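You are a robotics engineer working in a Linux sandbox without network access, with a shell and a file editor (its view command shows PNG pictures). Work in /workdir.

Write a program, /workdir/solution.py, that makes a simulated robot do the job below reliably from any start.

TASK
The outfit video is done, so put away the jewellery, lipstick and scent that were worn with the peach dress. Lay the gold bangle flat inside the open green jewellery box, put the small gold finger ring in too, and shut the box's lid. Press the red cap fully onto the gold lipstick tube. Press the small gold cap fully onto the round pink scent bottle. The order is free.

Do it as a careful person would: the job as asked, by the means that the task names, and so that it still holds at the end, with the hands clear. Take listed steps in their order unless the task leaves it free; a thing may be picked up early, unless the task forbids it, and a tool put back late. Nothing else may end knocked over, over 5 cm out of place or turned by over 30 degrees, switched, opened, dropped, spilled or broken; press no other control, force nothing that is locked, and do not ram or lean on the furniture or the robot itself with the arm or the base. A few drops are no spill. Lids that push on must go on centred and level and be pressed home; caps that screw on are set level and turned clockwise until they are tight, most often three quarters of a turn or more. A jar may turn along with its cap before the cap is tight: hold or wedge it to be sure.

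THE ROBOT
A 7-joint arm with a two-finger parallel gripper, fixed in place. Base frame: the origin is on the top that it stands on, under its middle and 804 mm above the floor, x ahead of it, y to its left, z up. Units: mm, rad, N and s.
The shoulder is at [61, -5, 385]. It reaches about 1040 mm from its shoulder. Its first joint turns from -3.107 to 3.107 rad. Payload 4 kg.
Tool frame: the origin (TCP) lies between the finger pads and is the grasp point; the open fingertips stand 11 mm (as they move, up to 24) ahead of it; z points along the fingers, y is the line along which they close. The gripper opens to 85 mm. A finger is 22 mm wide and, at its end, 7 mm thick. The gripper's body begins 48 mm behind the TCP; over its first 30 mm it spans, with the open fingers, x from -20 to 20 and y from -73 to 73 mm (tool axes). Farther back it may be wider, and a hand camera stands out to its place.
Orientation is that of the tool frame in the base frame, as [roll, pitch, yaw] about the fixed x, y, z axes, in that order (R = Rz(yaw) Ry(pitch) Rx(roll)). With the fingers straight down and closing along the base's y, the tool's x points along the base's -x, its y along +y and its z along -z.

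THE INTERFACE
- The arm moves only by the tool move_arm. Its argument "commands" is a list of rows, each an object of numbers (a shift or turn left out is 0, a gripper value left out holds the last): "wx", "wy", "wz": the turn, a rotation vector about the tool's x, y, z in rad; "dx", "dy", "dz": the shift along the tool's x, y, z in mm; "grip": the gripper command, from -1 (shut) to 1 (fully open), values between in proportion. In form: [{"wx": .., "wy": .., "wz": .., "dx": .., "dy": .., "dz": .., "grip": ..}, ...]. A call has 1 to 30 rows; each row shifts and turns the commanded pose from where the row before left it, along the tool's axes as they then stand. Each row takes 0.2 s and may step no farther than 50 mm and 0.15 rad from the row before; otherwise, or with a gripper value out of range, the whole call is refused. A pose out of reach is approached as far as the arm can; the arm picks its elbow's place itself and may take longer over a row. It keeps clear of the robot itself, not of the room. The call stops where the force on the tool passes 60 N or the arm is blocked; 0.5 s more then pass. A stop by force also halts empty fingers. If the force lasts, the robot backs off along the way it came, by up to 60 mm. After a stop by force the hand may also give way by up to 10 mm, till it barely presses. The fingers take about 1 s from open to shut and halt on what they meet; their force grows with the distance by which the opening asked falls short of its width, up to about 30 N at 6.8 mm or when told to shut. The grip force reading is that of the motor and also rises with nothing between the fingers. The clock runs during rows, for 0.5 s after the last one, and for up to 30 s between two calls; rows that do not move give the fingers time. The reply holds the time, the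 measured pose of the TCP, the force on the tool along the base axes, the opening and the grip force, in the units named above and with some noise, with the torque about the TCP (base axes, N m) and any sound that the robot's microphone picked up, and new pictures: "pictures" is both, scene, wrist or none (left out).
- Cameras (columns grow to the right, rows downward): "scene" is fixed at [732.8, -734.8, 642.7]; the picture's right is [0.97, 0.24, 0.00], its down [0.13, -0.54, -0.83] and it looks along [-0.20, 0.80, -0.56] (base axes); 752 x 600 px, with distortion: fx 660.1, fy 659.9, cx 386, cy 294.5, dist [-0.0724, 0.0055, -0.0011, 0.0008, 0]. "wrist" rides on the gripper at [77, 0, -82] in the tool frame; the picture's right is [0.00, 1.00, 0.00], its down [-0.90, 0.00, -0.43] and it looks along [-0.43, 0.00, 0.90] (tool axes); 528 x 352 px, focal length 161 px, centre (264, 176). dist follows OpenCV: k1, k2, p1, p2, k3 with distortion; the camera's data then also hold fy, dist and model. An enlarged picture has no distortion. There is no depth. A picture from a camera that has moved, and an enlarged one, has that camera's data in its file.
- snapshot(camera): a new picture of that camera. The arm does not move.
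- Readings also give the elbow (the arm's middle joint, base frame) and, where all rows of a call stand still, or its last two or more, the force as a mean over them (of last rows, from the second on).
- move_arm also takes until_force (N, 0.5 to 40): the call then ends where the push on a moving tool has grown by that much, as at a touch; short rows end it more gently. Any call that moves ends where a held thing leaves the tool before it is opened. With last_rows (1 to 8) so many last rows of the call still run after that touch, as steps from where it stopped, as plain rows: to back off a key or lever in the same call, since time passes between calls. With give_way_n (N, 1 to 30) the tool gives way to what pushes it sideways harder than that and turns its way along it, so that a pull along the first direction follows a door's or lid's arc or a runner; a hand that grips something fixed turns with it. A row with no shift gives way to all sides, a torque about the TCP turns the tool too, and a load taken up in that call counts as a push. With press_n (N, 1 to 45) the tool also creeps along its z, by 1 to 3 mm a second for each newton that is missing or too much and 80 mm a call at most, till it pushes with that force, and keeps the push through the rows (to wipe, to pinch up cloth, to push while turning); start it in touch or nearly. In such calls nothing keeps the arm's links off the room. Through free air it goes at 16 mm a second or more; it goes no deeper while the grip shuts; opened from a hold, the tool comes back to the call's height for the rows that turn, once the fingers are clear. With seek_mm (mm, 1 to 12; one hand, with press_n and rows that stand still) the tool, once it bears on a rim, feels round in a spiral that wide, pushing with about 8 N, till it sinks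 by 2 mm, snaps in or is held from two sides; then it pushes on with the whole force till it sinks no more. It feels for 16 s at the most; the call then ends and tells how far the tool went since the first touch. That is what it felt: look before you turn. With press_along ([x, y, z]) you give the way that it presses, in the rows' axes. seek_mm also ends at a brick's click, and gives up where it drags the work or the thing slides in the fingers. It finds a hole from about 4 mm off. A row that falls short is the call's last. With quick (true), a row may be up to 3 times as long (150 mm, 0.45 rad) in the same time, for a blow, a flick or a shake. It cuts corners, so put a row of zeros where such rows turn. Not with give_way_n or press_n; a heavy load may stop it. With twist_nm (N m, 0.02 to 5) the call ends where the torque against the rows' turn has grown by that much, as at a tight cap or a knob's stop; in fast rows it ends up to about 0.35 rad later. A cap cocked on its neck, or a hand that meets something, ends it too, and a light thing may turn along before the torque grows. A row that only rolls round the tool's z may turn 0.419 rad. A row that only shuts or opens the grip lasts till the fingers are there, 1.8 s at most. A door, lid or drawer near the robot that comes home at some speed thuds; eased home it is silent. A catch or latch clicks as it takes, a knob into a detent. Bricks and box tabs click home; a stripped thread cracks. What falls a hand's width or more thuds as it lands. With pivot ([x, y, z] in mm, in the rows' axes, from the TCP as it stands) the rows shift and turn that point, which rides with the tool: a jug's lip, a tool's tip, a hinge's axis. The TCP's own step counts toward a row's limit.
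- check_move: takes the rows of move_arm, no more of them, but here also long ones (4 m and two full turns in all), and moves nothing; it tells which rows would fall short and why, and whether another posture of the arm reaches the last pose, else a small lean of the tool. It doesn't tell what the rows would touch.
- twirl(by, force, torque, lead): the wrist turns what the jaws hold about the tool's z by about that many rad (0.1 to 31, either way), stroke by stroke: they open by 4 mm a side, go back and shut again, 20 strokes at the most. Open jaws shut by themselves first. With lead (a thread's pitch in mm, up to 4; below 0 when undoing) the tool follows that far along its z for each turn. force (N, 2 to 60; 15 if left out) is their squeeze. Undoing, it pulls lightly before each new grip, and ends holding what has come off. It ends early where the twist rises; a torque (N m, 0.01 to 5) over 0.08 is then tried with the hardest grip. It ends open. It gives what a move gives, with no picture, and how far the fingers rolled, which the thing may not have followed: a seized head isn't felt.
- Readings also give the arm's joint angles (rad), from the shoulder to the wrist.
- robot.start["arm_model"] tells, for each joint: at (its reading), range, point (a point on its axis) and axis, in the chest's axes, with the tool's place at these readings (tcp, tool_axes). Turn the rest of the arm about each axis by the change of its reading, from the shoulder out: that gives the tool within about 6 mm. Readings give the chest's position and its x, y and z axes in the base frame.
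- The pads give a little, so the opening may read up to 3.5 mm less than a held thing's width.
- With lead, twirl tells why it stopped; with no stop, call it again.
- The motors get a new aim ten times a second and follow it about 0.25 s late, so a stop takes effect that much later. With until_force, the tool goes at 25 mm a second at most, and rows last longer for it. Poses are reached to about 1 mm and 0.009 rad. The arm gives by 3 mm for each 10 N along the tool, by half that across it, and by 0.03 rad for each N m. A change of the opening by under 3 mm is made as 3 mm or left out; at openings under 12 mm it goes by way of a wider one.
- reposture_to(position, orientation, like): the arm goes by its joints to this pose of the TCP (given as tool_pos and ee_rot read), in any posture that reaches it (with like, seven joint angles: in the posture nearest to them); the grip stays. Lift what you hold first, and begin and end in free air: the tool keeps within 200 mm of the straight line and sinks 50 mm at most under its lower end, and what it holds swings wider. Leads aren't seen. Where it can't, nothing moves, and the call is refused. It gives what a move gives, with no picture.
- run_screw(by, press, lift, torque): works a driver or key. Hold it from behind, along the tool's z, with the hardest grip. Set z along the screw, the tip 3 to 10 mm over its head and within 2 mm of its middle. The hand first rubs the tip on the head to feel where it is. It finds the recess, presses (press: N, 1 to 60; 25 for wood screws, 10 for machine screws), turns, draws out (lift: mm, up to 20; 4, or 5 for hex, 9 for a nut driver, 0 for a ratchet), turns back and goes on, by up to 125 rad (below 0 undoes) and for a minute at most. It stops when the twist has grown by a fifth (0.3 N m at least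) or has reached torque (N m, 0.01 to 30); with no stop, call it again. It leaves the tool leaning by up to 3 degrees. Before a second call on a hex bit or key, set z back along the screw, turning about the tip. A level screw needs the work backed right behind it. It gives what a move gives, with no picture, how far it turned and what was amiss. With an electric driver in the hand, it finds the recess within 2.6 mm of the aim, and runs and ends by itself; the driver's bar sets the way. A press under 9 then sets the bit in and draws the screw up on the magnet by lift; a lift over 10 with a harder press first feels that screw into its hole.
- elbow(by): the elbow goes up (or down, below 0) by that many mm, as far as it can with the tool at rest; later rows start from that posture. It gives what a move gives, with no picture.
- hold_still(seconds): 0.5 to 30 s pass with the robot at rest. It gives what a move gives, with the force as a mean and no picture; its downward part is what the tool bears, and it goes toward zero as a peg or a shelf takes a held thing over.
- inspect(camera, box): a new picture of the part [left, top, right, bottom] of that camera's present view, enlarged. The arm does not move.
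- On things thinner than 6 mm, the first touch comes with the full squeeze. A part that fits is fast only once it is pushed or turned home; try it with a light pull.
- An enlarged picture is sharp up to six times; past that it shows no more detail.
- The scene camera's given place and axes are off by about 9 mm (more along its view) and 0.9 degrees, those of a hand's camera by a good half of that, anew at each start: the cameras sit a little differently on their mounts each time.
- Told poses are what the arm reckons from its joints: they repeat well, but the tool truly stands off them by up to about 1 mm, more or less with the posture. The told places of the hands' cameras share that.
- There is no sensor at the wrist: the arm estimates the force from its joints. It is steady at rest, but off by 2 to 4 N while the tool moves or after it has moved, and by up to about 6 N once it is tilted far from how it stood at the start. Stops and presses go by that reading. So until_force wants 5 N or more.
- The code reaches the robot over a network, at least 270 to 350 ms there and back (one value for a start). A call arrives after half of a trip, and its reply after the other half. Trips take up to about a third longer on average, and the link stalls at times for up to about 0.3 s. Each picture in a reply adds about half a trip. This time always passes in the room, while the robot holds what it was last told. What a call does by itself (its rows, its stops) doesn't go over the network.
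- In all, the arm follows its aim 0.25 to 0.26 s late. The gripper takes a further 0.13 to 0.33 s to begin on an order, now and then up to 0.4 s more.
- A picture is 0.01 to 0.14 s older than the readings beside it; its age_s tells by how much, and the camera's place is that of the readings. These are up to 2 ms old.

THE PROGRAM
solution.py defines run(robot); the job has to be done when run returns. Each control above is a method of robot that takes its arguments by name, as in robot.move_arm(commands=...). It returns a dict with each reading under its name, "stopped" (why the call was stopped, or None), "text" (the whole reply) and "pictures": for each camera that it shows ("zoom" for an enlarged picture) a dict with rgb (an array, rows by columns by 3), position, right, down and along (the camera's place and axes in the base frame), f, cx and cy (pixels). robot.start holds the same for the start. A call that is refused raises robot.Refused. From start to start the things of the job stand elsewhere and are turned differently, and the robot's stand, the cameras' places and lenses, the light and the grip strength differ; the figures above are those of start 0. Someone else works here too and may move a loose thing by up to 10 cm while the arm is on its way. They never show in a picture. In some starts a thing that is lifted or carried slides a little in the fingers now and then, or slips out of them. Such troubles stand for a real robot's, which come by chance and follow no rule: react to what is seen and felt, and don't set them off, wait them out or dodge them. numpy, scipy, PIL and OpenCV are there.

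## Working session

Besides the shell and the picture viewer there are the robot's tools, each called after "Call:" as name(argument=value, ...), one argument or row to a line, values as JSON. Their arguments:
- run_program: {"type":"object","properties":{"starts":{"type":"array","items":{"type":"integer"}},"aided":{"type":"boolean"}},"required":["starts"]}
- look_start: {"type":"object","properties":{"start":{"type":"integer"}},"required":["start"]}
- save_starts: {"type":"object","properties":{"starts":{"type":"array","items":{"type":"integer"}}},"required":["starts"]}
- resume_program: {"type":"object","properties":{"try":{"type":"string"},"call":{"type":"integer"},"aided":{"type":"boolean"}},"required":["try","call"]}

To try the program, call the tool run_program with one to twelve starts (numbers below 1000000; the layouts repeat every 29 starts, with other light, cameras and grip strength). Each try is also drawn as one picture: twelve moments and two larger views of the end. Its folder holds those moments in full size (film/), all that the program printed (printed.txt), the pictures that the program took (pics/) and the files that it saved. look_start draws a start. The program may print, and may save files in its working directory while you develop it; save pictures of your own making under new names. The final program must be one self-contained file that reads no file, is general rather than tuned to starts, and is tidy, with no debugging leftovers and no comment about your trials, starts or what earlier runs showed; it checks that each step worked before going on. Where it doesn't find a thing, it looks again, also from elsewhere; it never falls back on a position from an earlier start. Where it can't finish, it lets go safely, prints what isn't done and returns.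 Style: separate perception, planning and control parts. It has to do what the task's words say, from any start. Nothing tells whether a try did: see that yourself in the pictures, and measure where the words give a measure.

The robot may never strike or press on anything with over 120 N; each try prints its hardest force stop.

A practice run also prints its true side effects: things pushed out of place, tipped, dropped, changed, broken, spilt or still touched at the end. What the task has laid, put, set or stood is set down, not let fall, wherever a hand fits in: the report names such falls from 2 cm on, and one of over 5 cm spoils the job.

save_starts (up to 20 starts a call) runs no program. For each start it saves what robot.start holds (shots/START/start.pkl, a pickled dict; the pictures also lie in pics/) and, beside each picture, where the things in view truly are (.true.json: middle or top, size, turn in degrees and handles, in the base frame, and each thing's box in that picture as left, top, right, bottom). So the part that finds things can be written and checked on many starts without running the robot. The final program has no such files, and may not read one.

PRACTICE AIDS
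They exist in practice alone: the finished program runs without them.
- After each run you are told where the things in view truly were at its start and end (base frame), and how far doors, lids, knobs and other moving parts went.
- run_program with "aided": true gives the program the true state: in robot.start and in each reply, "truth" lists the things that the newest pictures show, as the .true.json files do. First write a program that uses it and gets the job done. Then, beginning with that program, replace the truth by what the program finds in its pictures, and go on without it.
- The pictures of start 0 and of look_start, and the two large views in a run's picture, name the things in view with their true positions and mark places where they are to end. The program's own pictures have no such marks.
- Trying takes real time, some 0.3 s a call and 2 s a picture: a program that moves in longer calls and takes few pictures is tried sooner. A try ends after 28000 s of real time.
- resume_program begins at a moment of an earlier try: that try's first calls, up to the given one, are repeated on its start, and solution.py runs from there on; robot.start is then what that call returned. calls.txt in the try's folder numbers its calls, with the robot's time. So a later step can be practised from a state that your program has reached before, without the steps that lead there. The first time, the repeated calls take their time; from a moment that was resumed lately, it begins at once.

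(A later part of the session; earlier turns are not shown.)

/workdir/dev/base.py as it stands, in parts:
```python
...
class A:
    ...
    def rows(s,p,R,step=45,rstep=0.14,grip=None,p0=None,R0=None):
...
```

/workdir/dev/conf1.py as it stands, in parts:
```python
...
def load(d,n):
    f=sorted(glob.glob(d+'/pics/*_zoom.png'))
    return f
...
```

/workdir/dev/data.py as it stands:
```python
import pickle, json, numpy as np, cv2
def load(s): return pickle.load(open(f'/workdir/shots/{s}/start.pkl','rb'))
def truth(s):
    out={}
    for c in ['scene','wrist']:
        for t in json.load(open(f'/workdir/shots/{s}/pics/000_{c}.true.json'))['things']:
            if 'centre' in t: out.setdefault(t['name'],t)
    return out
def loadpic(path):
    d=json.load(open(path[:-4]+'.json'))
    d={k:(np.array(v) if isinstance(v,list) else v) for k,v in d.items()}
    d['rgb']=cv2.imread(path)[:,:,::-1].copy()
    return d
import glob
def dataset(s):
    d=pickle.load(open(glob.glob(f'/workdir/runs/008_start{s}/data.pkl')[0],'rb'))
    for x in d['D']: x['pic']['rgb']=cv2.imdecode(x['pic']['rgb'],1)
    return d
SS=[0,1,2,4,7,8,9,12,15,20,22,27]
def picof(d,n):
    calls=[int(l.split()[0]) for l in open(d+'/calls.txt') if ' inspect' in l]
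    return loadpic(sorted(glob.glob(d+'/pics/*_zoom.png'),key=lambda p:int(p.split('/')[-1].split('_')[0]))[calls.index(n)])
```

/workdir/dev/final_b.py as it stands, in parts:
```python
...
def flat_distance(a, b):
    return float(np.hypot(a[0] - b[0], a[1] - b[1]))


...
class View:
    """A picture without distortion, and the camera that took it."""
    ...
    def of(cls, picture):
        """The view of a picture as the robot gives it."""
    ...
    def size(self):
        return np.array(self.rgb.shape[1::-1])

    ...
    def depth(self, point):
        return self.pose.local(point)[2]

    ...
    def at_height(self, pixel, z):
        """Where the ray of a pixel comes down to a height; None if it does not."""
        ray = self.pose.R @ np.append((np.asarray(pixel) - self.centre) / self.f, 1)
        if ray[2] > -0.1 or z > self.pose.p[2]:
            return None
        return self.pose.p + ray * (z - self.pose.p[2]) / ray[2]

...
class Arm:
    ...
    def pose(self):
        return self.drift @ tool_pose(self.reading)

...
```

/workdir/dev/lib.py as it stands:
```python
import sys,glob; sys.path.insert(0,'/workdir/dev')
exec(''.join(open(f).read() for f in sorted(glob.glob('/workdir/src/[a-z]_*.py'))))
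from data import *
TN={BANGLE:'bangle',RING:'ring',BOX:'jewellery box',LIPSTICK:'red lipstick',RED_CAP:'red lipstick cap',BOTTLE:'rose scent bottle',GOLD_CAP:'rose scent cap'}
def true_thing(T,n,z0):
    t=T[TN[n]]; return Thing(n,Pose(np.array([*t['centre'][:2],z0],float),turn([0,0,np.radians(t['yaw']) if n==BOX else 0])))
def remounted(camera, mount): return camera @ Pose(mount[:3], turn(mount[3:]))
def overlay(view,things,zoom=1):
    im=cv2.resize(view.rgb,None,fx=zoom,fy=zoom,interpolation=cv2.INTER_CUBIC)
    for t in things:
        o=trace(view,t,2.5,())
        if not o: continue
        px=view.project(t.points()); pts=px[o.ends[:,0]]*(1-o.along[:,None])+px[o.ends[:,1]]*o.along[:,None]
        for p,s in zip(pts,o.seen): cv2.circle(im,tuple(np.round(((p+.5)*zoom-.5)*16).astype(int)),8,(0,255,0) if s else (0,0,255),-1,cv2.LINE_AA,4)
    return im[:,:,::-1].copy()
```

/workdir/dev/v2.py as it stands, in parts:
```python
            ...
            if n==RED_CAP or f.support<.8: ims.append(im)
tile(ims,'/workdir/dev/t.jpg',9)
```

Call:
run_program(
  starts=[400,401,402,403,404,405,406,407,408,409,410,411],
)

```text
start 400: the program ran to its end; ended at 452 s after 295 calls; force stops 0; side effects: none; picture: runs/054_start400/film.png
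truly, at the start (base frame, mm): bangle middle [800.0, -108.0, -1.0], turned 161.0 degrees; jewellery box top [560.0, 62.0, 2.0], turned 147.0 degrees; ring middle [713.0, -23.0, -2.0], turned 84.0 degrees; jewellery box middle [560.0, 62.0, 21.0], turned 147.0 degrees; jewellery box lid middle [502.0, 100.0, 105.0], turned to 100.0 degrees (shut 0.0, open 100.0); red lipstick middle [448.0, 258.0, 28.0], turned 34.0 degrees; rose scent bottle middle [648.0, -187.0, 31.0], turned 137.0 degrees; boot lace end middle [244.0, -377.0, 177.0]; boot lace end middle [189.0, -321.0, 177.0]; boot lace end middle [170.0, -295.0, 177.0]; polish lid middle [445.0, -134.0, 11.0], turned 135.0 degrees; polish tin middle [445.0, -134.0, 4.0], turned 135.0 degrees; shoe brush middle [336.0, -159.0, 16.0], turned 140.0 degrees; polish dauber middle [389.0, -64.0, 33.0], turned 135.0 degrees; laced boot middle [227.0, -342.0, 114.0], turned -135.0 degrees; boot lace end middle [115.0, -240.0, 177.0]
truly, at the end (base frame, mm): jewellery box middle [559.0, 64.0, 21.0], turned 148.0 degrees; jewellery box lid middle [562.0, 62.0, 52.0], turned to -0.0 degrees (shut 0.0, open 100.0); red lipstick middle [448.0, 259.0, 28.0], turned 34.0 degrees; rose scent bottle middle [649.0, -186.0, 31.0], turned 138.0 degrees; rose scent cap middle [649.0, -186.0, 63.0], turned 61.0 degrees; polish lid middle [445.0, -134.0, 11.0], turned 135.0 degrees; polish dauber middle [389.0, -64.0, 33.0], turned 135.0 degrees; polish tin middle [445.0, -134.0, 4.0], turned 135.0 degrees; shoe brush middle [336.0, -159.0, 16.0], turned 140.0 degrees; boot lace end middle [244.0, -377.0, 177.0]
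truly, parts that move: jewellery box lid turns from 0 (shut) to 100 (open) degrees: 100 at the start, -0 to 100 on the way, -0 at the end; third bench drawer slides from 0 (shut) to 340 (open) mm: -0 at the start, -0 to -0 on the way, -0 at the end; second bench drawer slides from 0 (shut) to 340 (open) mm: 0 at the start, 0 to 0 on the way, 0 at the end; fourth bench drawer slides from 0 (shut) to 340 (open) mm: 0 at the start, 0 to 0 on the way, 0 at the end
All done.

start 401: the program ran to its end; ended at 529 s after 332 calls; force stops 0; side effects: none; picture: runs/054_start401/film.png
truly, at the start (base frame, mm): bangle middle [778.0, -151.0, -1.0], turned -95.0 degrees; jewellery box top [520.0, 51.0, 2.0], turned 19.0 degrees; ring middle [664.0, -43.0, -2.0], turned 59.0 degrees; jewellery box middle [520.0, 51.0, 21.0], turned 19.0 degrees; jewellery box lid middle [586.0, 73.0, 105.0], turned to 100.0 degrees (shut 0.0, open 100.0); red lipstick middle [460.0, 219.0, 28.0], turned -91.0 degrees; rose scent bottle middle [856.0, -320.0, 31.0], turned 18.0 degrees; red lipstick cap middle [311.0, 212.0, 16.0], turned 135.0 degrees; polish dauber middle [354.0, -99.0, 33.0], turned 135.0 degrees; polish lid middle [410.0, -170.0, 11.0], turned 135.0 degrees; polish tin middle [410.0, -170.0, 4.0], turned 135.0 degrees
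truly, at the end (base frame, mm): jewellery box middle [523.0, 50.0, 21.0], turned 18.0 degrees; jewellery box lid middle [520.0, 49.0, 52.0], turned to -0.0 degrees (shut 0.0, open 100.0); red lipstick middle [460.0, 219.0, 28.0], turned -91.0 degrees; rose scent bottle middle [789.0, -306.0, 31.0], turned 25.0 degrees; rose scent cap middle [789.0, -306.0, 63.0], turned 120.0 degrees; polish lid middle [410.0, -170.0, 11.0], turned 135.0 degrees; polish tin middle [410.0, -170.0, 4.0], turned 135.0 degrees; right yoke tassel cord middle [733.0, -626.0, 1.0]; polish dauber middle [354.0, -99.0, 33.0], turned 135.0 degrees; shoe brush middle [301.0, -194.0, 16.0], turned 140.0 degrees
truly, parts that move: jewellery box lid turns from 0 (shut) to 100 (open) degrees: 100 at the start, -0 to 100 on the way, -0 at the end; third bench drawer slides from 0 (shut) to 340 (open) mm: -0 at the start, -0 to -0 on the way, -0 at the end; fourth bench drawer slides from 0 (shut) to 340 (open) mm: 0 at the start, 0 to 0 on the way, 0 at the end
Setback: the scent bottle has been moved.
All done.

start 402: the program ran to its end; ended at 494 s after 303 calls; force stops 0; side effects: none; picture: runs/054_start402/film.png
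truly, at the start (base frame, mm): bangle middle [635.0, -76.0, -1.0], turned 65.0 degrees; jewellery box top [452.0, -5.0, 2.0], turned -131.0 degrees; ring middle [595.0, -1.0, -2.0], turned -88.0 degrees; jewellery box middle [452.0, -5.0, 21.0], turned -131.0 degrees; jewellery box lid middle [406.0, -57.0, 105.0], turned to 100.0 degrees (shut 0.0, open 100.0); red lipstick middle [520.0, 81.0, 28.0], turned -147.0 degrees; rose scent bottle middle [617.0, -213.0, 31.0], turned 29.0 degrees; red lipstick cap middle [311.0, 212.0, 16.0], turned 135.0 degrees
truly, at the end (base frame, mm): jewellery box middle [451.0, -7.0, 21.0], turned -131.0 degrees; jewellery box lid middle [454.0, -4.0, 52.0], turned to -0.0 degrees (shut 0.0, open 100.0); red lipstick middle [520.0, 81.0, 28.0], turned -146.0 degrees; rose scent bottle middle [618.0, -211.0, 31.0], turned 29.0 degrees; rose scent cap middle [618.0, -211.0, 63.0], turned 75.0 degrees; polish lid middle [410.0, -170.0, 11.0], turned 135.0 degrees; red lipstick cap middle [520.0, 81.0, 45.0], turned 30.0 degrees; polish dauber middle [354.0, -99.0, 33.0], turned 135.0 degrees; polish tin middle [410.0, -170.0, 4.0], turned 135.0 degrees; shoe brush middle [301.0, -194.0, 16.0], turned 140.0 degrees
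truly, parts that move: jewellery box lid turns from 0 (shut) to 100 (open) degrees: 100 at the start, -0 to 100 on the way, -0 at the end; third bench drawer slides from 0 (shut) to 340 (open) mm: -0 at the start, -0 to -0 on the way, -0 at the end; fourth bench drawer slides from 0 (shut) to 340 (open) mm: 0 at the start, 0 to 0 on the way, 0 at the end
All done.

start 403: the program ran to its end; ended at 459 s after 310 calls; force stops 0; side effects: none; picture: runs/054_start403/film.png
truly, at the start (base frame, mm): bangle middle [612.0, 2.0, -1.0], turned -47.0 degrees; jewellery box top [467.0, -11.0, 2.0], turned -133.0 degrees; ring middle [504.0, 93.0, -2.0], turned -38.0 degrees; jewellery box middle [467.0, -11.0, 21.0], turned -133.0 degrees; jewellery box lid middle [419.0, -62.0, 105.0], turned to 100.0 degrees (shut 0.0, open 100.0); red lipstick middle [447.0, 198.0, 28.0], turned -162.0 degrees; rose scent bottle middle [919.0, -303.0, 31.0], turned -116.0 degrees; polish dauber middle [354.0, -99.0, 33.0], turned 135.0 degrees; polish lid middle [410.0, -170.0, 11.0], turned 135.0 degrees; red lipstick cap middle [311.0, 212.0, 16.0], turned 135.0 degrees; shoe brush middle [301.0, -194.0, 16.0], turned 140.0 degrees
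truly, at the end (base frame, mm): jewellery box middle [491.0, -93.0, 21.0], turned -144.0 degrees; jewellery box lid middle [494.0, -90.0, 52.0], turned to -0.0 degrees (shut 0.0, open 100.0); red lipstick middle [447.0, 198.0, 28.0], turned -162.0 degrees; rose scent bottle middle [920.0, -303.0, 31.0], turned -116.0 degrees; rose scent cap middle [920.0, -303.0, 63.0], turned -179.0 degrees; second bench drawer middle [838.0, -424.0, -131.0], slid to 0.0 (shut 0.0, open 340.0); right yoke tassel cord middle [733.0, -626.0, 1.0]; right neck tassel cord middle [700.0, -694.0, 1.0]
truly, parts that move: jewellery box lid turns from 0 (shut) to 100 (open) degrees: 100 at the start, -0 to 100 on the way, -0 at the end; second bench drawer slides from 0 (shut) to 340 (open) mm: 0 at the start, 0 to 0 on the way, 0 at the end; third bench drawer slides from 0 (shut) to 340 (open) mm: -0 at the start, -0 to -0 on the way, -0 at the end; fourth bench drawer slides from 0 (shut) to 340 (open) mm: 0 at the start, 0 to 0 on the way, 0 at the end
All done.

start 404: the program ran to its end; ended at 444 s after 302 calls; force stops 0; side effects: none; picture: runs/054_start404/film.png
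truly, at the start (base frame, mm): bangle middle [788.0, -87.0, -1.0], turned -142.0 degrees; jewellery box top [525.0, 33.0, 2.0], turned 152.0 degrees; ring middle [675.0, 4.0, -2.0], turned -170.0 degrees; jewellery box middle [525.0, 33.0, 21.0], turned 152.0 degrees; jewellery box lid middle [463.0, 65.0, 105.0], turned to 100.0 degrees (shut 0.0, open 100.0); red lipstick middle [474.0, 188.0, 28.0], turned 77.0 degrees; rose scent bottle middle [846.0, -317.0, 31.0], turned 5.0 degrees; red lipstick cap middle [382.0, 212.0, 16.0], turned 135.0 degrees; polish dauber middle [424.0, -99.0, 33.0], turned 135.0 degrees; polish lid middle [481.0, -170.0, 11.0], turned 135.0 degrees; polish tin middle [481.0, -170.0, 4.0], turned 135.0 degrees; shoe brush middle [371.0, -194.0, 16.0], turned 140.0 degrees; third bench drawer middle [551.0, -67.0, -131.0], slid to -0.0 (shut 0.0, open 340.0)
truly, at the end (base frame, mm): jewellery box middle [523.0, 33.0, 21.0], turned 152.0 degrees; jewellery box lid middle [526.0, 31.0, 52.0], turned to -0.0 degrees (shut 0.0, open 100.0); red lipstick middle [474.0, 188.0, 28.0], turned 77.0 degrees; rose scent bottle middle [846.0, -317.0, 31.0], turned 5.0 degrees; rose scent cap middle [846.0, -317.0, 63.0], turned 120.0 degrees; polish lid middle [481.0, -170.0, 11.0], turned 135.0 degrees; polish tin middle [481.0, -170.0, 4.0], turned 135.0 degrees; second bench drawer middle [908.0, -424.0, -131.0], slid to 0.0 (shut 0.0, open 340.0); right yoke tassel cord middle [804.0, -626.0, 1.0]; polish dauber middle [424.0, -99.0, 33.0], turned 135.0 degrees; third bench drawer middle [551.0, -67.0, -131.0], slid to -0.0 (shut 0.0, open 340.0); shoe brush middle [371.0, -194.0, 16.0], turned 140.0 degrees; right neck tassel cord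 middle [770.0, -694.0, 1.0]
truly, parts that move: jewellery box lid turns from 0 (shut) to 100 (open) degrees: 100 at the start, -0 to 100 on the way, -0 at the end; third bench drawer slides from 0 (shut) to 340 (open) mm: -0 at the start, -0 to -0 on the way, -0 at the end; second bench drawer slides from 0 (shut) to 340 (open) mm: 0 at the start, 0 to 0 on the way, 0 at the end
All done.

start 405: the program ran to its end; ended at 468 s after 305 calls; force stops 0; side effects: none; picture: runs/054_start405/film.png
truly, at the start (base frame, mm): bangle middle [672.0, -175.0, -1.0], turned -77.0 degrees; jewellery box top [383.0, 66.0, 2.0], turned 6.0 degrees; ring middle [665.0, -57.0, -2.0], turned -58.0 degrees; jewellery box middle [383.0, 66.0, 21.0], turned 6.0 degrees; jewellery box lid middle [452.0, 73.0, 105.0], turned to 100.0 degrees (shut 0.0, open 100.0); red lipstick middle [339.0, 279.0, 28.0], turned 150.0 degrees; rose scent bottle middle [757.0, -330.0, 31.0], turned 166.0 degrees; red lipstick cap middle [311.0, 212.0, 16.0], turned 135.0 degrees
truly, at the end (base frame, mm): jewellery box middle [385.0, 65.0, 21.0], turned 6.0 degrees; jewellery box lid middle [381.0, 65.0, 52.0], turned to -0.0 degrees (shut 0.0, open 100.0); red lipstick middle [339.0, 279.0, 28.0], turned 150.0 degrees; rose scent bottle middle [757.0, -331.0, 31.0], turned 166.0 degrees; rose scent cap middle [757.0, -331.0, 63.0], turned 121.0 degrees; right yoke tassel cord middle [733.0, -626.0, 1.0]; polish lid middle [410.0, -170.0, 11.0], turned 135.0 degrees; second bench drawer middle [838.0, -424.0, -131.0], slid to 0.0 (shut 0.0, open 340.0); polish tin middle [410.0, -170.0, 4.0], turned 135.0 degrees; right neck tassel cord middle [700.0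, -694.0, 1.0]; polish dauber middle [354.0, -99.0, 33.0], turned 135.0 degrees; left neck tassel cord middle [663.0, -716.0, 1.0]; shoe brush middle [301.0, -194.0, 16.0], turned 140.0 degrees; third bench drawer middle [481.0, -67.0, -131.0], slid to -0.0 (shut 0.0, open 340.0)
truly, parts that move: jewellery box lid turns from 0 (shut) to 100 (open) degrees: 100 at the start, -0 to 100 on the way, -0 at the end; second bench drawer slides from 0 (shut) to 340 (open) mm: 0 at the start, 0 to 0 on the way, 0 at the end; third bench drawer slides from 0 (shut) to 340 (open) mm: -0 at the start, -0 to -0 on the way, -0 at the end; fourth bench drawer slides from 0 (shut) to 340 (open) mm: 0 at the start, 0 to 0 on the way, 0 at the end
All done.

start 406: the program ran to its end; ended at 465 s after 325 calls; force stops 0; side effects: none; picture: runs/054_start406/film.png
truly, at the start (base frame, mm): bangle middle [687.0, -231.0, -1.0], turned -5.0 degrees; jewellery box top [503.0, 96.0, 2.0], turned 60.0 degrees; ring middle [634.0, -17.0, -2.0], turned 100.0 degrees; jewellery box middle [503.0, 96.0, 21.0], turned 60.0 degrees; jewellery box lid middle [539.0, 156.0, 105.0], turned to 100.0 degrees (shut 0.0, open 100.0); red lipstick middle [321.0, 288.0, 28.0], turned -140.0 degrees; rose scent bottle middle [798.0, -158.0, 31.0], turned 97.0 degrees; polish dauber middle [354.0, -99.0, 33.0], turned 135.0 degrees; red lipstick cap middle [311.0, 212.0, 16.0], turned 135.0 degrees; polish lid middle [410.0, -170.0, 11.0], turned 135.0 degrees; polish tin middle [410.0, -170.0, 4.0], turned 135.0 degrees; shoe brush middle [301.0, -194.0, 16.0], turned 140.0 degrees
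truly, at the end (base frame, mm): jewellery box middle [505.0, 99.0, 21.0], turned 60.0 degrees; jewellery box lid middle [503.0, 95.0, 52.0], turned to -0.0 degrees (shut 0.0, open 100.0); red lipstick middle [321.0, 289.0, 28.0], turned -139.0 degrees; rose scent bottle middle [731.0, -96.0, 31.0], turned 96.0 degrees; rose scent cap middle [731.0, -96.0, 63.0], turned 134.0 degrees; polish lid middle [410.0, -170.0, 11.0], turned 135.0 degrees; polish tin middle [410.0, -170.0, 4.0], turned 135.0 degrees; polish dauber middle [354.0, -99.0, 33.0], turned 135.0 degrees; shoe brush middle [301.0, -194.0, 16.0], turned 140.0 degrees
truly, parts that move: jewellery box lid turns from 0 (shut) to 100 (open) degrees: 100 at the start, 0 to 100 on the way, -0 at the end; third bench drawer slides from 0 (shut) to 340 (open) mm: -0 at the start, -0 to -0 on the way, -0 at the end
Setback: the scent bottle is not where it was.
All done.

start 407: the program ran to its end; ended at 429 s after 304 calls; force stops 0; side effects: none; picture: runs/054_start407/film.png
truly, at the start (base frame, mm): bangle middle [536.0, 410.0, -1.0], turned -122.0 degrees; jewellery box top [333.0, 341.0, 2.0], turned -122.0 degrees; ring middle [484.0, 188.0, -2.0], turned 117.0 degrees; jewellery box middle [333.0, 341.0, 21.0], turned -122.0 degrees; jewellery box lid middle [296.0, 282.0, 105.0], turned to 100.0 degrees (shut 0.0, open 100.0); red lipstick middle [291.0, 190.0, 28.0], turned 135.0 degrees; rose scent bottle middle [830.0, 419.0, 31.0], turned -75.0 degrees; polish dauber middle [270.0, 130.0, 33.0], turned 180.0 degrees; polish lid middle [360.0, 120.0, 11.0], turned 180.0 degrees; polish tin middle [360.0, 120.0, 4.0], turned 180.0 degrees; shoe brush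 middle [300.0, 25.0, 16.0], turned -175.0 degrees; red lipstick cap middle [20.0, 320.0, 16.0], turned 180.0 degrees
truly, at the end (base frame, mm): jewellery box middle [332.0, 340.0, 21.0], turned -122.0 degrees; jewellery box lid middle [334.0, 344.0, 52.0], turned to -0.0 degrees (shut 0.0, open 100.0); red lipstick middle [291.0, 190.0, 28.0], turned 135.0 degrees; rose scent bottle middle [830.0, 418.0, 31.0], turned -75.0 degrees; rose scent cap middle [830.0, 418.0, 63.0], turned -179.0 degrees; right yoke tassel cord middle [911.0, 26.0, 1.0]; right neck tassel cord middle [935.0, -46.0, 1.0]
truly, parts that move: jewellery box lid turns from 0 (shut) to 100 (open) degrees: 100 at the start, -0 to 100 on the way, -0 at the end; third bench drawer slides from 0 (shut) to 340 (open) mm: -0 at the start, -0 to -0 on the way, -0 at the end
All done.

start 408: the program ran to its end; ended at 480 s after 316 calls; force stops 0; side effects: none; picture: runs/054_start408/film.png
truly, at the start (base frame, mm): bangle middle [572.0, 360.0, -1.0], turned 118.0 degrees; jewellery box top [336.0, 370.0, 2.0], turned 123.0 degrees; ring middle [515.0, 241.0, -2.0], turned 119.0 degrees; jewellery box middle [336.0, 370.0, 21.0], turned 123.0 degrees; jewellery box lid middle [298.0, 428.0, 105.0], turned to 100.0 degrees (shut 0.0, open 100.0); red lipstick middle [158.0, 281.0, 28.0], turned -177.0 degrees; rose scent bottle middle [727.0, 418.0, 31.0], turned -114.0 degrees; polish lid middle [460.0, 120.0, 11.0], turned 180.0 degrees; polish dauber middle [370.0, 130.0, 33.0], turned 180.0 degrees; polish tin middle [460.0, 120.0, 4.0], turned 180.0 degrees; shoe brush middle [400.0, 25.0, 16.0], turned -175.0 degrees; third bench drawer middle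 [438.0, 242.0, -131.0], slid to -0.0 (shut 0.0, open 340.0); red lipstick cap middle [120.0, 320.0, 16.0], turned 180.0 degrees; rose scent cap middle [810.0, 380.0, 7.0], turned 180.0 degrees
truly, at the end (base frame, mm): jewellery box middle [335.0, 370.0, 21.0], turned 124.0 degrees; jewellery box lid middle [338.0, 367.0, 52.0], turned to -0.0 degrees (shut 0.0, open 100.0); red lipstick middle [159.0, 280.0, 28.0], turned -177.0 degrees; rose scent bottle middle [728.0, 418.0, 31.0], turned -114.0 degrees; rose scent cap middle [728.0, 418.0, 63.0], turned 165.0 degrees; polish lid middle [460.0, 120.0, 11.0], turned 180.0 degrees; polish tin middle [460.0, 120.0, 4.0], turned 180.0 degrees; polish dauber middle [370.0, 130.0, 33.0], turned 180.0 degrees
truly, parts that move: jewellery box lid turns from 0 (shut) to 100 (open) degrees: 100 at the start, -0 to 100 on the way, -0 at the end; third bench drawer slides from 0 (shut) to 340 (open) mm: -0 at the start, -0 to -0 on the way, -0 at the end; fourth bench drawer slides from 0 (shut) to 340 (open) mm: 0 at the start, 0 to 0 on the way, 0 at the end; second bench drawer slides from 0 (shut) to 340 (open) mm: 0 at the start, 0 to 0 on the way, 0 at the end
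All done.

start 409: the program ran to its end; ended at 529 s after 343 calls; force stops 0; side effects: none; picture: runs/054_start409/film.png
truly, at the start (base frame, mm): bangle middle [600.0, -210.0, -1.0], turned 110.0 degrees; jewellery box top [394.0, 52.0, 2.0], turned 105.0 degrees; ring middle [529.0, 23.0, -2.0], turned -54.0 degrees; jewellery box middle [394.0, 52.0, 21.0], turned 105.0 degrees; jewellery box lid middle [376.0, 119.0, 105.0], turned to 100.0 degrees (shut 0.0, open 100.0); red lipstick middle [293.0, 221.0, 28.0], turned 133.0 degrees; rose scent bottle middle [914.0, -327.0, 31.0], turned -179.0 degrees; boot lace end middle [138.0, -412.0, 177.0]; boot lace end middle [83.0, -357.0, 177.0]; laced boot middle [121.0, -377.0, 114.0], turned -135.0 degrees; boot lace end middle [64.0, -331.0, 177.0]; polish lid middle [339.0, -170.0, 11.0], turned 135.0 degrees; polish tin middle [339.0, -170.0, 4.0], turned 135.0 degrees; shoe brush middle [230.0, -194.0, 16.0], turned 140.0 degrees; polish dauber middle [283.0, -99.0, 33.0], turned 135.0 degrees; laced boot middle [43.0, -292.0, 114.0], turned -135.0 degrees
truly, at the end (base frame, mm): jewellery box middle [392.0, 54.0, 21.0], turned 105.0 degrees; jewellery box lid middle [393.0, 50.0, 52.0], turned to -0.0 degrees (shut 0.0, open 100.0); red lipstick middle [294.0, 221.0, 28.0], turned 133.0 degrees; rose scent bottle middle [915.0, -327.0, 31.0], turned -179.0 degrees; rose scent cap middle [915.0, -327.0, 63.0], turned 140.0 degrees; second bench drawer middle [767.0, -424.0, -131.0], slid to 0.0 (shut 0.0, open 340.0); right yoke tassel cord middle [662.0, -626.0, 1.0]; right neck tassel cord middle [629.0, -694.0, 1.0]
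truly, parts that move: jewellery box lid turns from 0 (shut) to 100 (open) degrees: 100 at the start, -0 to 100 on the way, -0 at the end; second bench drawer slides from 0 (shut) to 340 (open) mm: 0 at the start, 0 to 0 on the way, 0 at the end; third bench drawer slides from 0 (shut) to 340 (open) mm: -0 at the start, -0 to -0 on the way, -0 at the end
Setback: the arm stopped in row 8: the held thing left the tool; the commanded pose is now the measured one.
All done.

start 410: the program ran to its end; ended at 441 s after 301 calls; force stops 0; side effects: none; picture: runs/054_start410/film.png
truly, at the start (base frame, mm): bangle middle [805.0, -76.0, -1.0], turned 124.0 degrees; jewellery box top [645.0, -100.0, 2.0], turned -138.0 degrees; ring middle [705.0, -19.0, -2.0], turned 168.0 degrees; jewellery box middle [645.0, -100.0, 21.0], turned -138.0 degrees; jewellery box lid middle [593.0, -147.0, 105.0], turned to 100.0 degrees (shut 0.0, open 100.0); red lipstick middle [297.0, 250.0, 28.0], turned 95.0 degrees; rose scent bottle middle [873.0, -308.0, 31.0], turned 80.0 degrees; polish dauber middle [389.0, -64.0, 33.0], turned 135.0 degrees; polish lid middle [445.0, -134.0, 11.0], turned 135.0 degrees; polish tin middle [445.0, -134.0, 4.0], turned 135.0 degrees; shoe brush middle [336.0, -159.0, 16.0], turned 140.0 degrees
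truly, at the end (base frame, mm): jewellery box middle [644.0, -103.0, 21.0], turned -138.0 degrees; jewellery box lid middle [647.0, -100.0, 52.0], turned to -0.0 degrees (shut 0.0, open 100.0); red lipstick middle [297.0, 251.0, 28.0], turned 95.0 degrees; rose scent bottle middle [873.0, -308.0, 31.0], turned 79.0 degrees; rose scent cap middle [873.0, -308.0, 63.0], turned 120.0 degrees; second bench drawer middle [873.0, -389.0, -131.0], slid to 0.0 (shut 0.0, open 340.0); right yoke tassel cord middle [768.0, -590.0, 1.0]; right neck tassel cord middle [735.0, -658.0, 1.0]; left neck tassel cord middle [698.0, -681.0, 1.0]; polish lid middle [445.0, -134.0, 11.0], turned 135.0 degrees; polish tin middle [445.0, -134.0, 4.0], turned 135.0 degrees; left yoke tassel cord middle [635.0, -717.0, 1.0]
truly, parts that move: jewellery box lid turns from 0 (shut) to 100 (open) degrees: 100 at the start, -0 to 100 on the way, -0 at the end; second bench drawer slides from 0 (shut) to 340 (open) mm: 0 at the start, 0 to 0 on the way, 0 at the end; third bench drawer slides from 0 (shut) to 340 (open) mm: -0 at the start, -0 to -0 on the way, -0 at the end; fourth bench drawer slides from 0 (shut) to 340 (open) mm: 0 at the start, 0 to 0 on the way, 0 at the end
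All done.

start 411: the program ran to its end; ended at 472 s after 321 calls; force stops 0; side effects: none; picture: runs/054_start411/film.png
truly, at the start (base frame, mm): bangle middle [662.0, -235.0, -1.0], turned -37.0 degrees; jewellery box top [617.0, 25.0, 2.0], turned 40.0 degrees; ring middle [680.0, -129.0, -2.0], turned 36.0 degrees; jewellery box middle [617.0, 25.0, 21.0], turned 40.0 degrees; jewellery box lid middle [670.0, 70.0, 105.0], turned to 100.0 degrees (shut 0.0, open 100.0); red lipstick middle [404.0, 260.0, 28.0], turned -77.0 degrees; rose scent bottle middle [776.0, -242.0, 31.0], turned 35.0 degrees; red lipstick cap middle [311.0, 212.0, 16.0], turned 135.0 degrees
truly, at the end (base frame, mm): jewellery box middle [617.0, 28.0, 21.0], turned 40.0 degrees; jewellery box lid middle [614.0, 25.0, 52.0], turned to -0.0 degrees (shut 0.0, open 100.0); red lipstick middle [404.0, 260.0, 28.0], turned -77.0 degrees; rose scent bottle middle [729.0, -324.0, 31.0], turned 30.0 degrees; rose scent cap middle [729.0, -324.0, 63.0], turned 119.0 degrees; polish lid middle [410.0, -170.0, 11.0], turned 135.0 degrees; polish tin middle [410.0, -170.0, 4.0], turned 135.0 degrees; polish dauber middle [354.0, -99.0, 33.0], turned 135.0 degrees; shoe brush middle [301.0, -194.0, 16.0], turned 140.0 degrees; right yoke tassel cord middle [733.0, -626.0, 1.0]; right neck tassel cord middle [700.0, -694.0, 1.0]; left neck tassel cord middle [663.0, -716.0, 1.0]
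truly, parts that move: jewellery box lid turns from 0 (shut) to 100 (open) degrees: 100 at the start, -0 to 100 on the way, -0 at the end; third bench drawer slides from 0 (shut) to 340 (open) mm: -0 at the start, -0 to -0 on the way, -0 at the end
Setback: the scent bottle is not where it was.
All done.
```

```bash
cd /workdir; cat > dev/verify.py <<'E'
from lib import *
import json
run=sys.argv[1]; ends=eval(sys.argv[2]); rows=[]
for s,(bx,by,yaw,lx,ly) in ends.items():
    d='runs/%s_start%d'%(run,s); pics=sorted(glob.glob(d+'/pics/*_zoom.png'),key=lambda p:int(p.split('/')[-1].split('_')[0]))
    inside=[];lip=[]
    for p in pics:
        v=View.of(loadpic(p))
        if v.pose.p[2]>450: continue
        c=v.size/2; a=v.at_height(c,5); b=v.at_height(c,45)
        if a is not None and flat_distance(a,(bx,by))<130:
            g=v.colours; half=v.size[1]/2/v.f*v.depth(a)
            if 55<half<75 and g['green'].mean()>0.35 and g['gold'].mean()>0.012: inside.append(p)
        if b is not None and flat_distance(b,(lx,ly))<25: lip.append(p)
    def tile(p):
        im=cv2.imread(p); h,w=im.shape[:2]; im=cv2.resize(im[:,(w-h)//2:(w+h)//2],(230,230),interpolation=cv2.INTER_AREA)
        cv2.putText(im,'%d %s'%(s,p.split('/')[-1][:3]),(3,16),0,0.55,(255,255,255),2); return im
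    rows.append(np.hstack([tile(inside[-1]) if inside else np.zeros((230,230,3),np.uint8),tile(lip[-1])]))
cv2.imwrite('dev/verify_%s.jpg'%run,np.vstack([np.hstack(rows[i:i+3]) for i in range(0,len(rows),3)]))
E
python dev/verify.py 054 "{400:(559,64,148,448,259),401:(523,50,18,460,219),402:(451,-7,-131,520,81),403:(491,-93,-144,447,198),404:(523,33,152,474,188),405:(385,65,6,339,279),406:(505,99,60,321,289),407:(332,340,-122,291,190),408:(335,370,124,159,280),409:(392,54,105,294,221),410:(644,-103,-138,297,251),411:(617,28,40,404,260)}"
```

```text
(no output)
```

View /workdir/dev/verify_054.jpg

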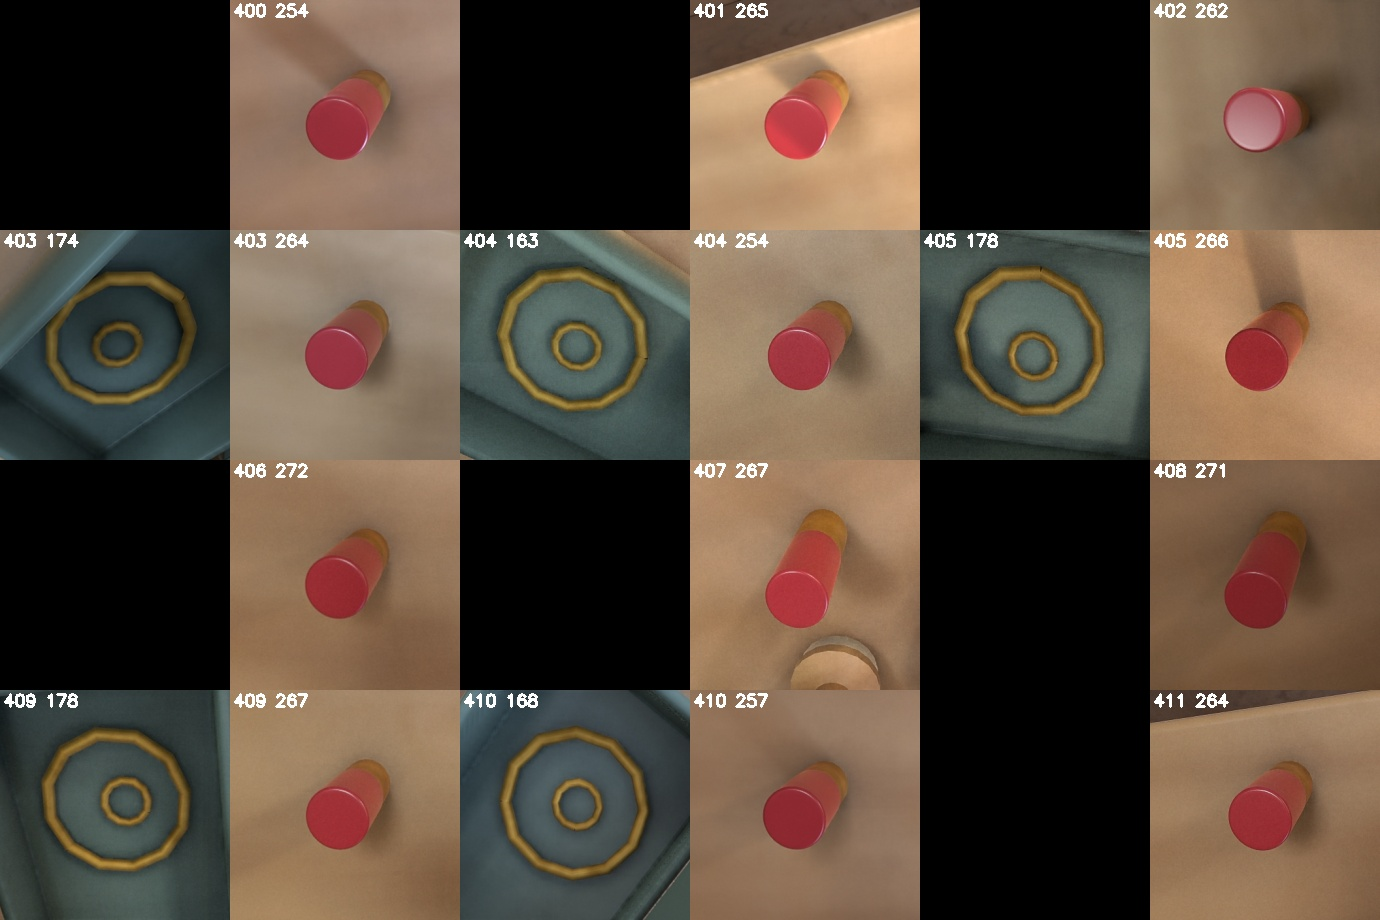

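```bash
cd /workdir; sed -i "s/if 55<half<75 and g\['green'\].mean()>0.35 and g\['gold'\].mean()>0.012/if 45<half<80 and g['green'].mean()>0.2 and g['gold'].mean()>0.012/; s/rows.append(np.hstack(.*/rows.append(tile(inside[-1]) if inside else np.zeros((230,230,3),np.uint8))/; s/rows\[i:i+3\]) for i in range(0,len(rows),3)/rows[i:i+6]) for i in range(0,len(rows),6)/" dev/verify.py
python dev/verify.py 054 "{400:(559,64,148,448,259),401:(523,50,18,460,219),402:(451,-7,-131,520,81),403:(491,-93,-144,447,198),404:(523,33,152,474,188),405:(385,65,6,339,279),406:(505,99,60,321,289),407:(332,340,-122,291,190),408:(335,370,124,159,280),409:(392,54,105,294,221),410:(644,-103,-138,297,251),411:(617,28,40,404,260)}"; cat runs/054_start409/printed.txt; tail -2 runs/054_start409/calls.txt
```

```text
Setback: the arm stopped in row 8: the held thing left the tool; the commanded pose is now the measured one.
All done.
342 528.4 s move_arm
343 528.8 s inspect
```

View /workdir/dev/verify_054.jpg

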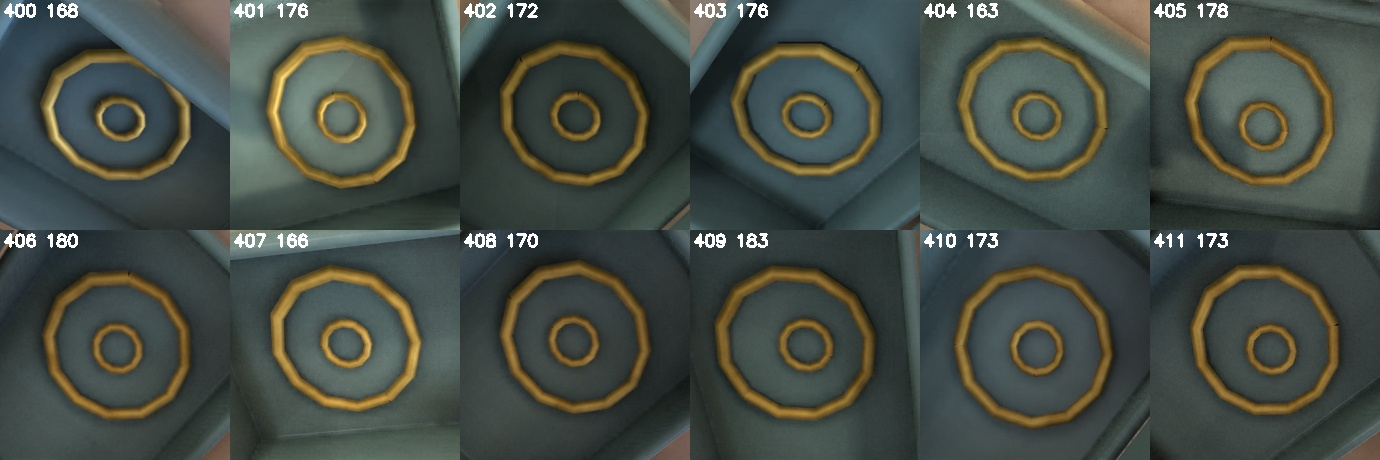

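View /workdir/runs/054_start403/film.png

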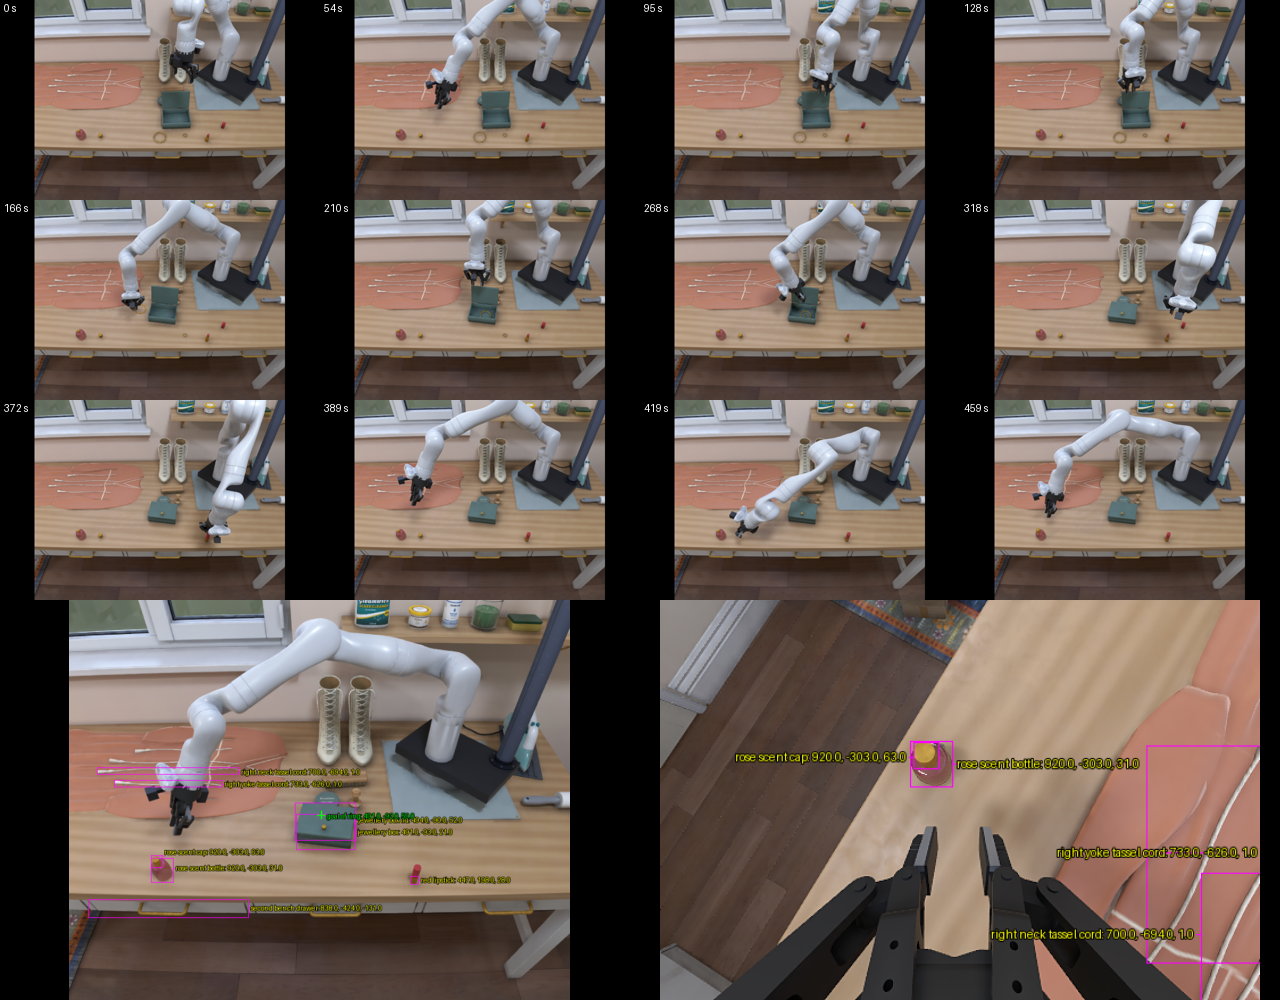

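```bash
cd /workdir; python - <<'E'
import glob
for s,n in {400:254,401:265,402:262,403:264,404:254,405:266,406:272,407:267,408:271,409:267,410:257,411:264}.items():
    d='runs/054_start%d'%s
    calls=[int(l.split()[0]) for l in open(d+'/calls.txt') if ' inspect' in l]
    pics=sorted(int(p.split('/')[-1].split('_')[0]) for p in glob.glob(d+'/pics/*_zoom.png'))
    print(s,calls[pics.index(n)],end='; ')
E
cat > solution.py <<'E'
def run(robot):
    r = robot.move_arm(commands=[{}], pictures="both")
    print([(t["name"], t.get("centre"), t.get("tilt")) for t in r["truth"] if "lipstick" in t["name"]])
E
```

```text
400 233; 401 242; 402 238; 403 244; 404 235; 405 243; 406 248; 407 244; 408 247; 409 243; 410 235; 411 241; 
```

View /workdir/runs/054_start409/film.png

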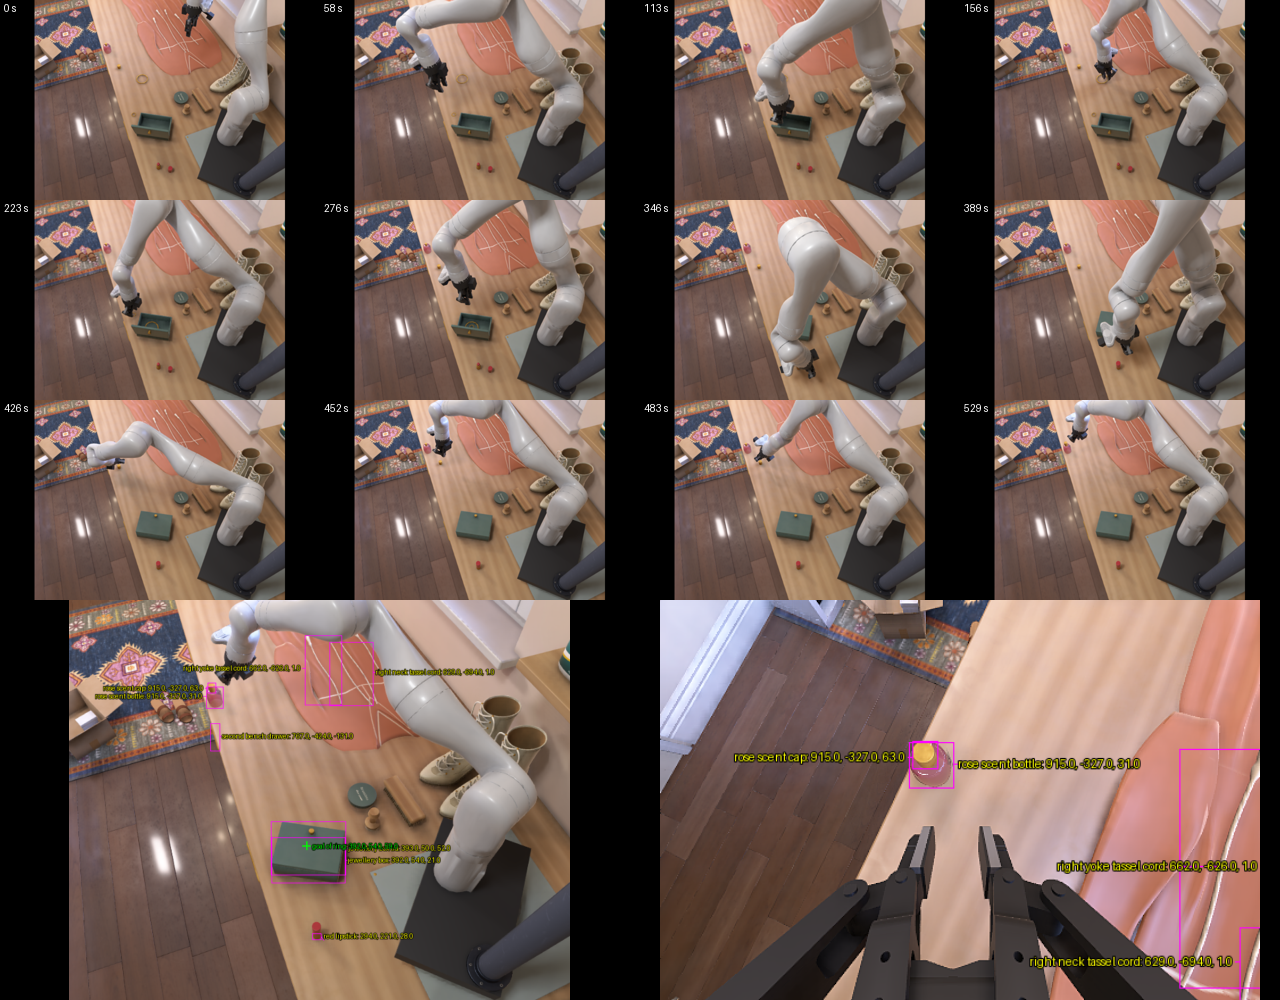

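Call:
resume_program(
  try="054_start403",
  call=244,
  aided=true,
)

```text
start 403: the program ran to its end; ended at 379 s after 1 calls; force stops 0; side effects: none; picture: runs/055_start403/film.png
truly, at the start (base frame, mm): bangle middle [612.0, 2.0, -1.0], turned -47.0 degrees; jewellery box top [467.0, -11.0, 2.0], turned -133.0 degrees; ring middle [504.0, 93.0, -2.0], turned -38.0 degrees; jewellery box middle [467.0, -11.0, 21.0], turned -133.0 degrees; jewellery box lid middle [419.0, -62.0, 105.0], turned to 100.0 degrees (shut 0.0, open 100.0); red lipstick middle [447.0, 198.0, 28.0], turned -162.0 degrees; rose scent bottle middle [919.0, -303.0, 31.0], turned -116.0 degrees; polish dauber middle [354.0, -99.0, 33.0], turned 135.0 degrees; polish lid middle [410.0, -170.0, 11.0], turned 135.0 degrees; red lipstick cap middle [311.0, 212.0, 16.0], turned 135.0 degrees; shoe brush middle [301.0, -194.0, 16.0], turned 140.0 degrees
truly, at the end (base frame, mm): jewellery box middle [491.0, -93.0, 21.0], turned -144.0 degrees; jewellery box lid middle [494.0, -90.0, 52.0], turned to -0.0 degrees (shut 0.0, open 100.0); red lipstick middle [447.0, 198.0, 28.0], turned -162.0 degrees; rose scent bottle middle [919.0, -303.0, 31.0], turned -116.0 degrees; red lipstick cap middle [447.0, 198.0, 45.0], turned 120.0 degrees; polish dauber middle [354.0, -99.0, 33.0], turned 135.0 degrees; polish lid middle [410.0, -170.0, 11.0], turned 135.0 degrees; third bench drawer middle [481.0, -67.0, -131.0], slid to -0.0 (shut 0.0, open 340.0); shoe brush middle [301.0, -194.0, 16.0], turned 140.0 degrees
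truly, parts that move: jewellery box lid turns from 0 (shut) to 100 (open) degrees: 100 at the start, -0 to 100 on the way, -0 at the end; second bench drawer slides from 0 (shut) to 340 (open) mm: 0 at the start, 0 to 0 on the way, 0 at the end; third bench drawer slides from 0 (shut) to 340 (open) mm: -0 at the start, -0 to -0 on the way, -0 at the end; fourth bench drawer slides from 0 (shut) to 340 (open) mm: 0 at the start, 0 to 0 on the way, 0 at the end
[('red lipstick', [447.0, 198.0, 28.0], 0), ('red lipstick cap', [447.0, 198.0, 45.0], 0)]
```

```bash
cd /workdir; python - <<'E'
import glob,cv2,numpy as np
P=[p for p in sorted(glob.glob('runs/054_start409/pics/*_zoom.png'),key=lambda p:int(p.split('/')[-1].split('_')[0])) if int(p.split('/')[-1].split('_')[0])>267]
T=[]
for p in P[:24]:
    im=cv2.imread(p); h,w=im.shape[:2]; im=cv2.resize(im[:,(w-h)//2:(w+h)//2],(130,130),interpolation=cv2.INTER_AREA); cv2.putText(im,p.split('/')[-1][:3],(3,14),0,0.5,(255,255,255),2); T.append(im)
T+=[T[0]*0]*(24-len(T)); cv2.imwrite('dev/t.jpg',np.vstack([np.hstack(T[i:i+8]) for i in (0,8,16)]))
E
```

```text
(no output)
```

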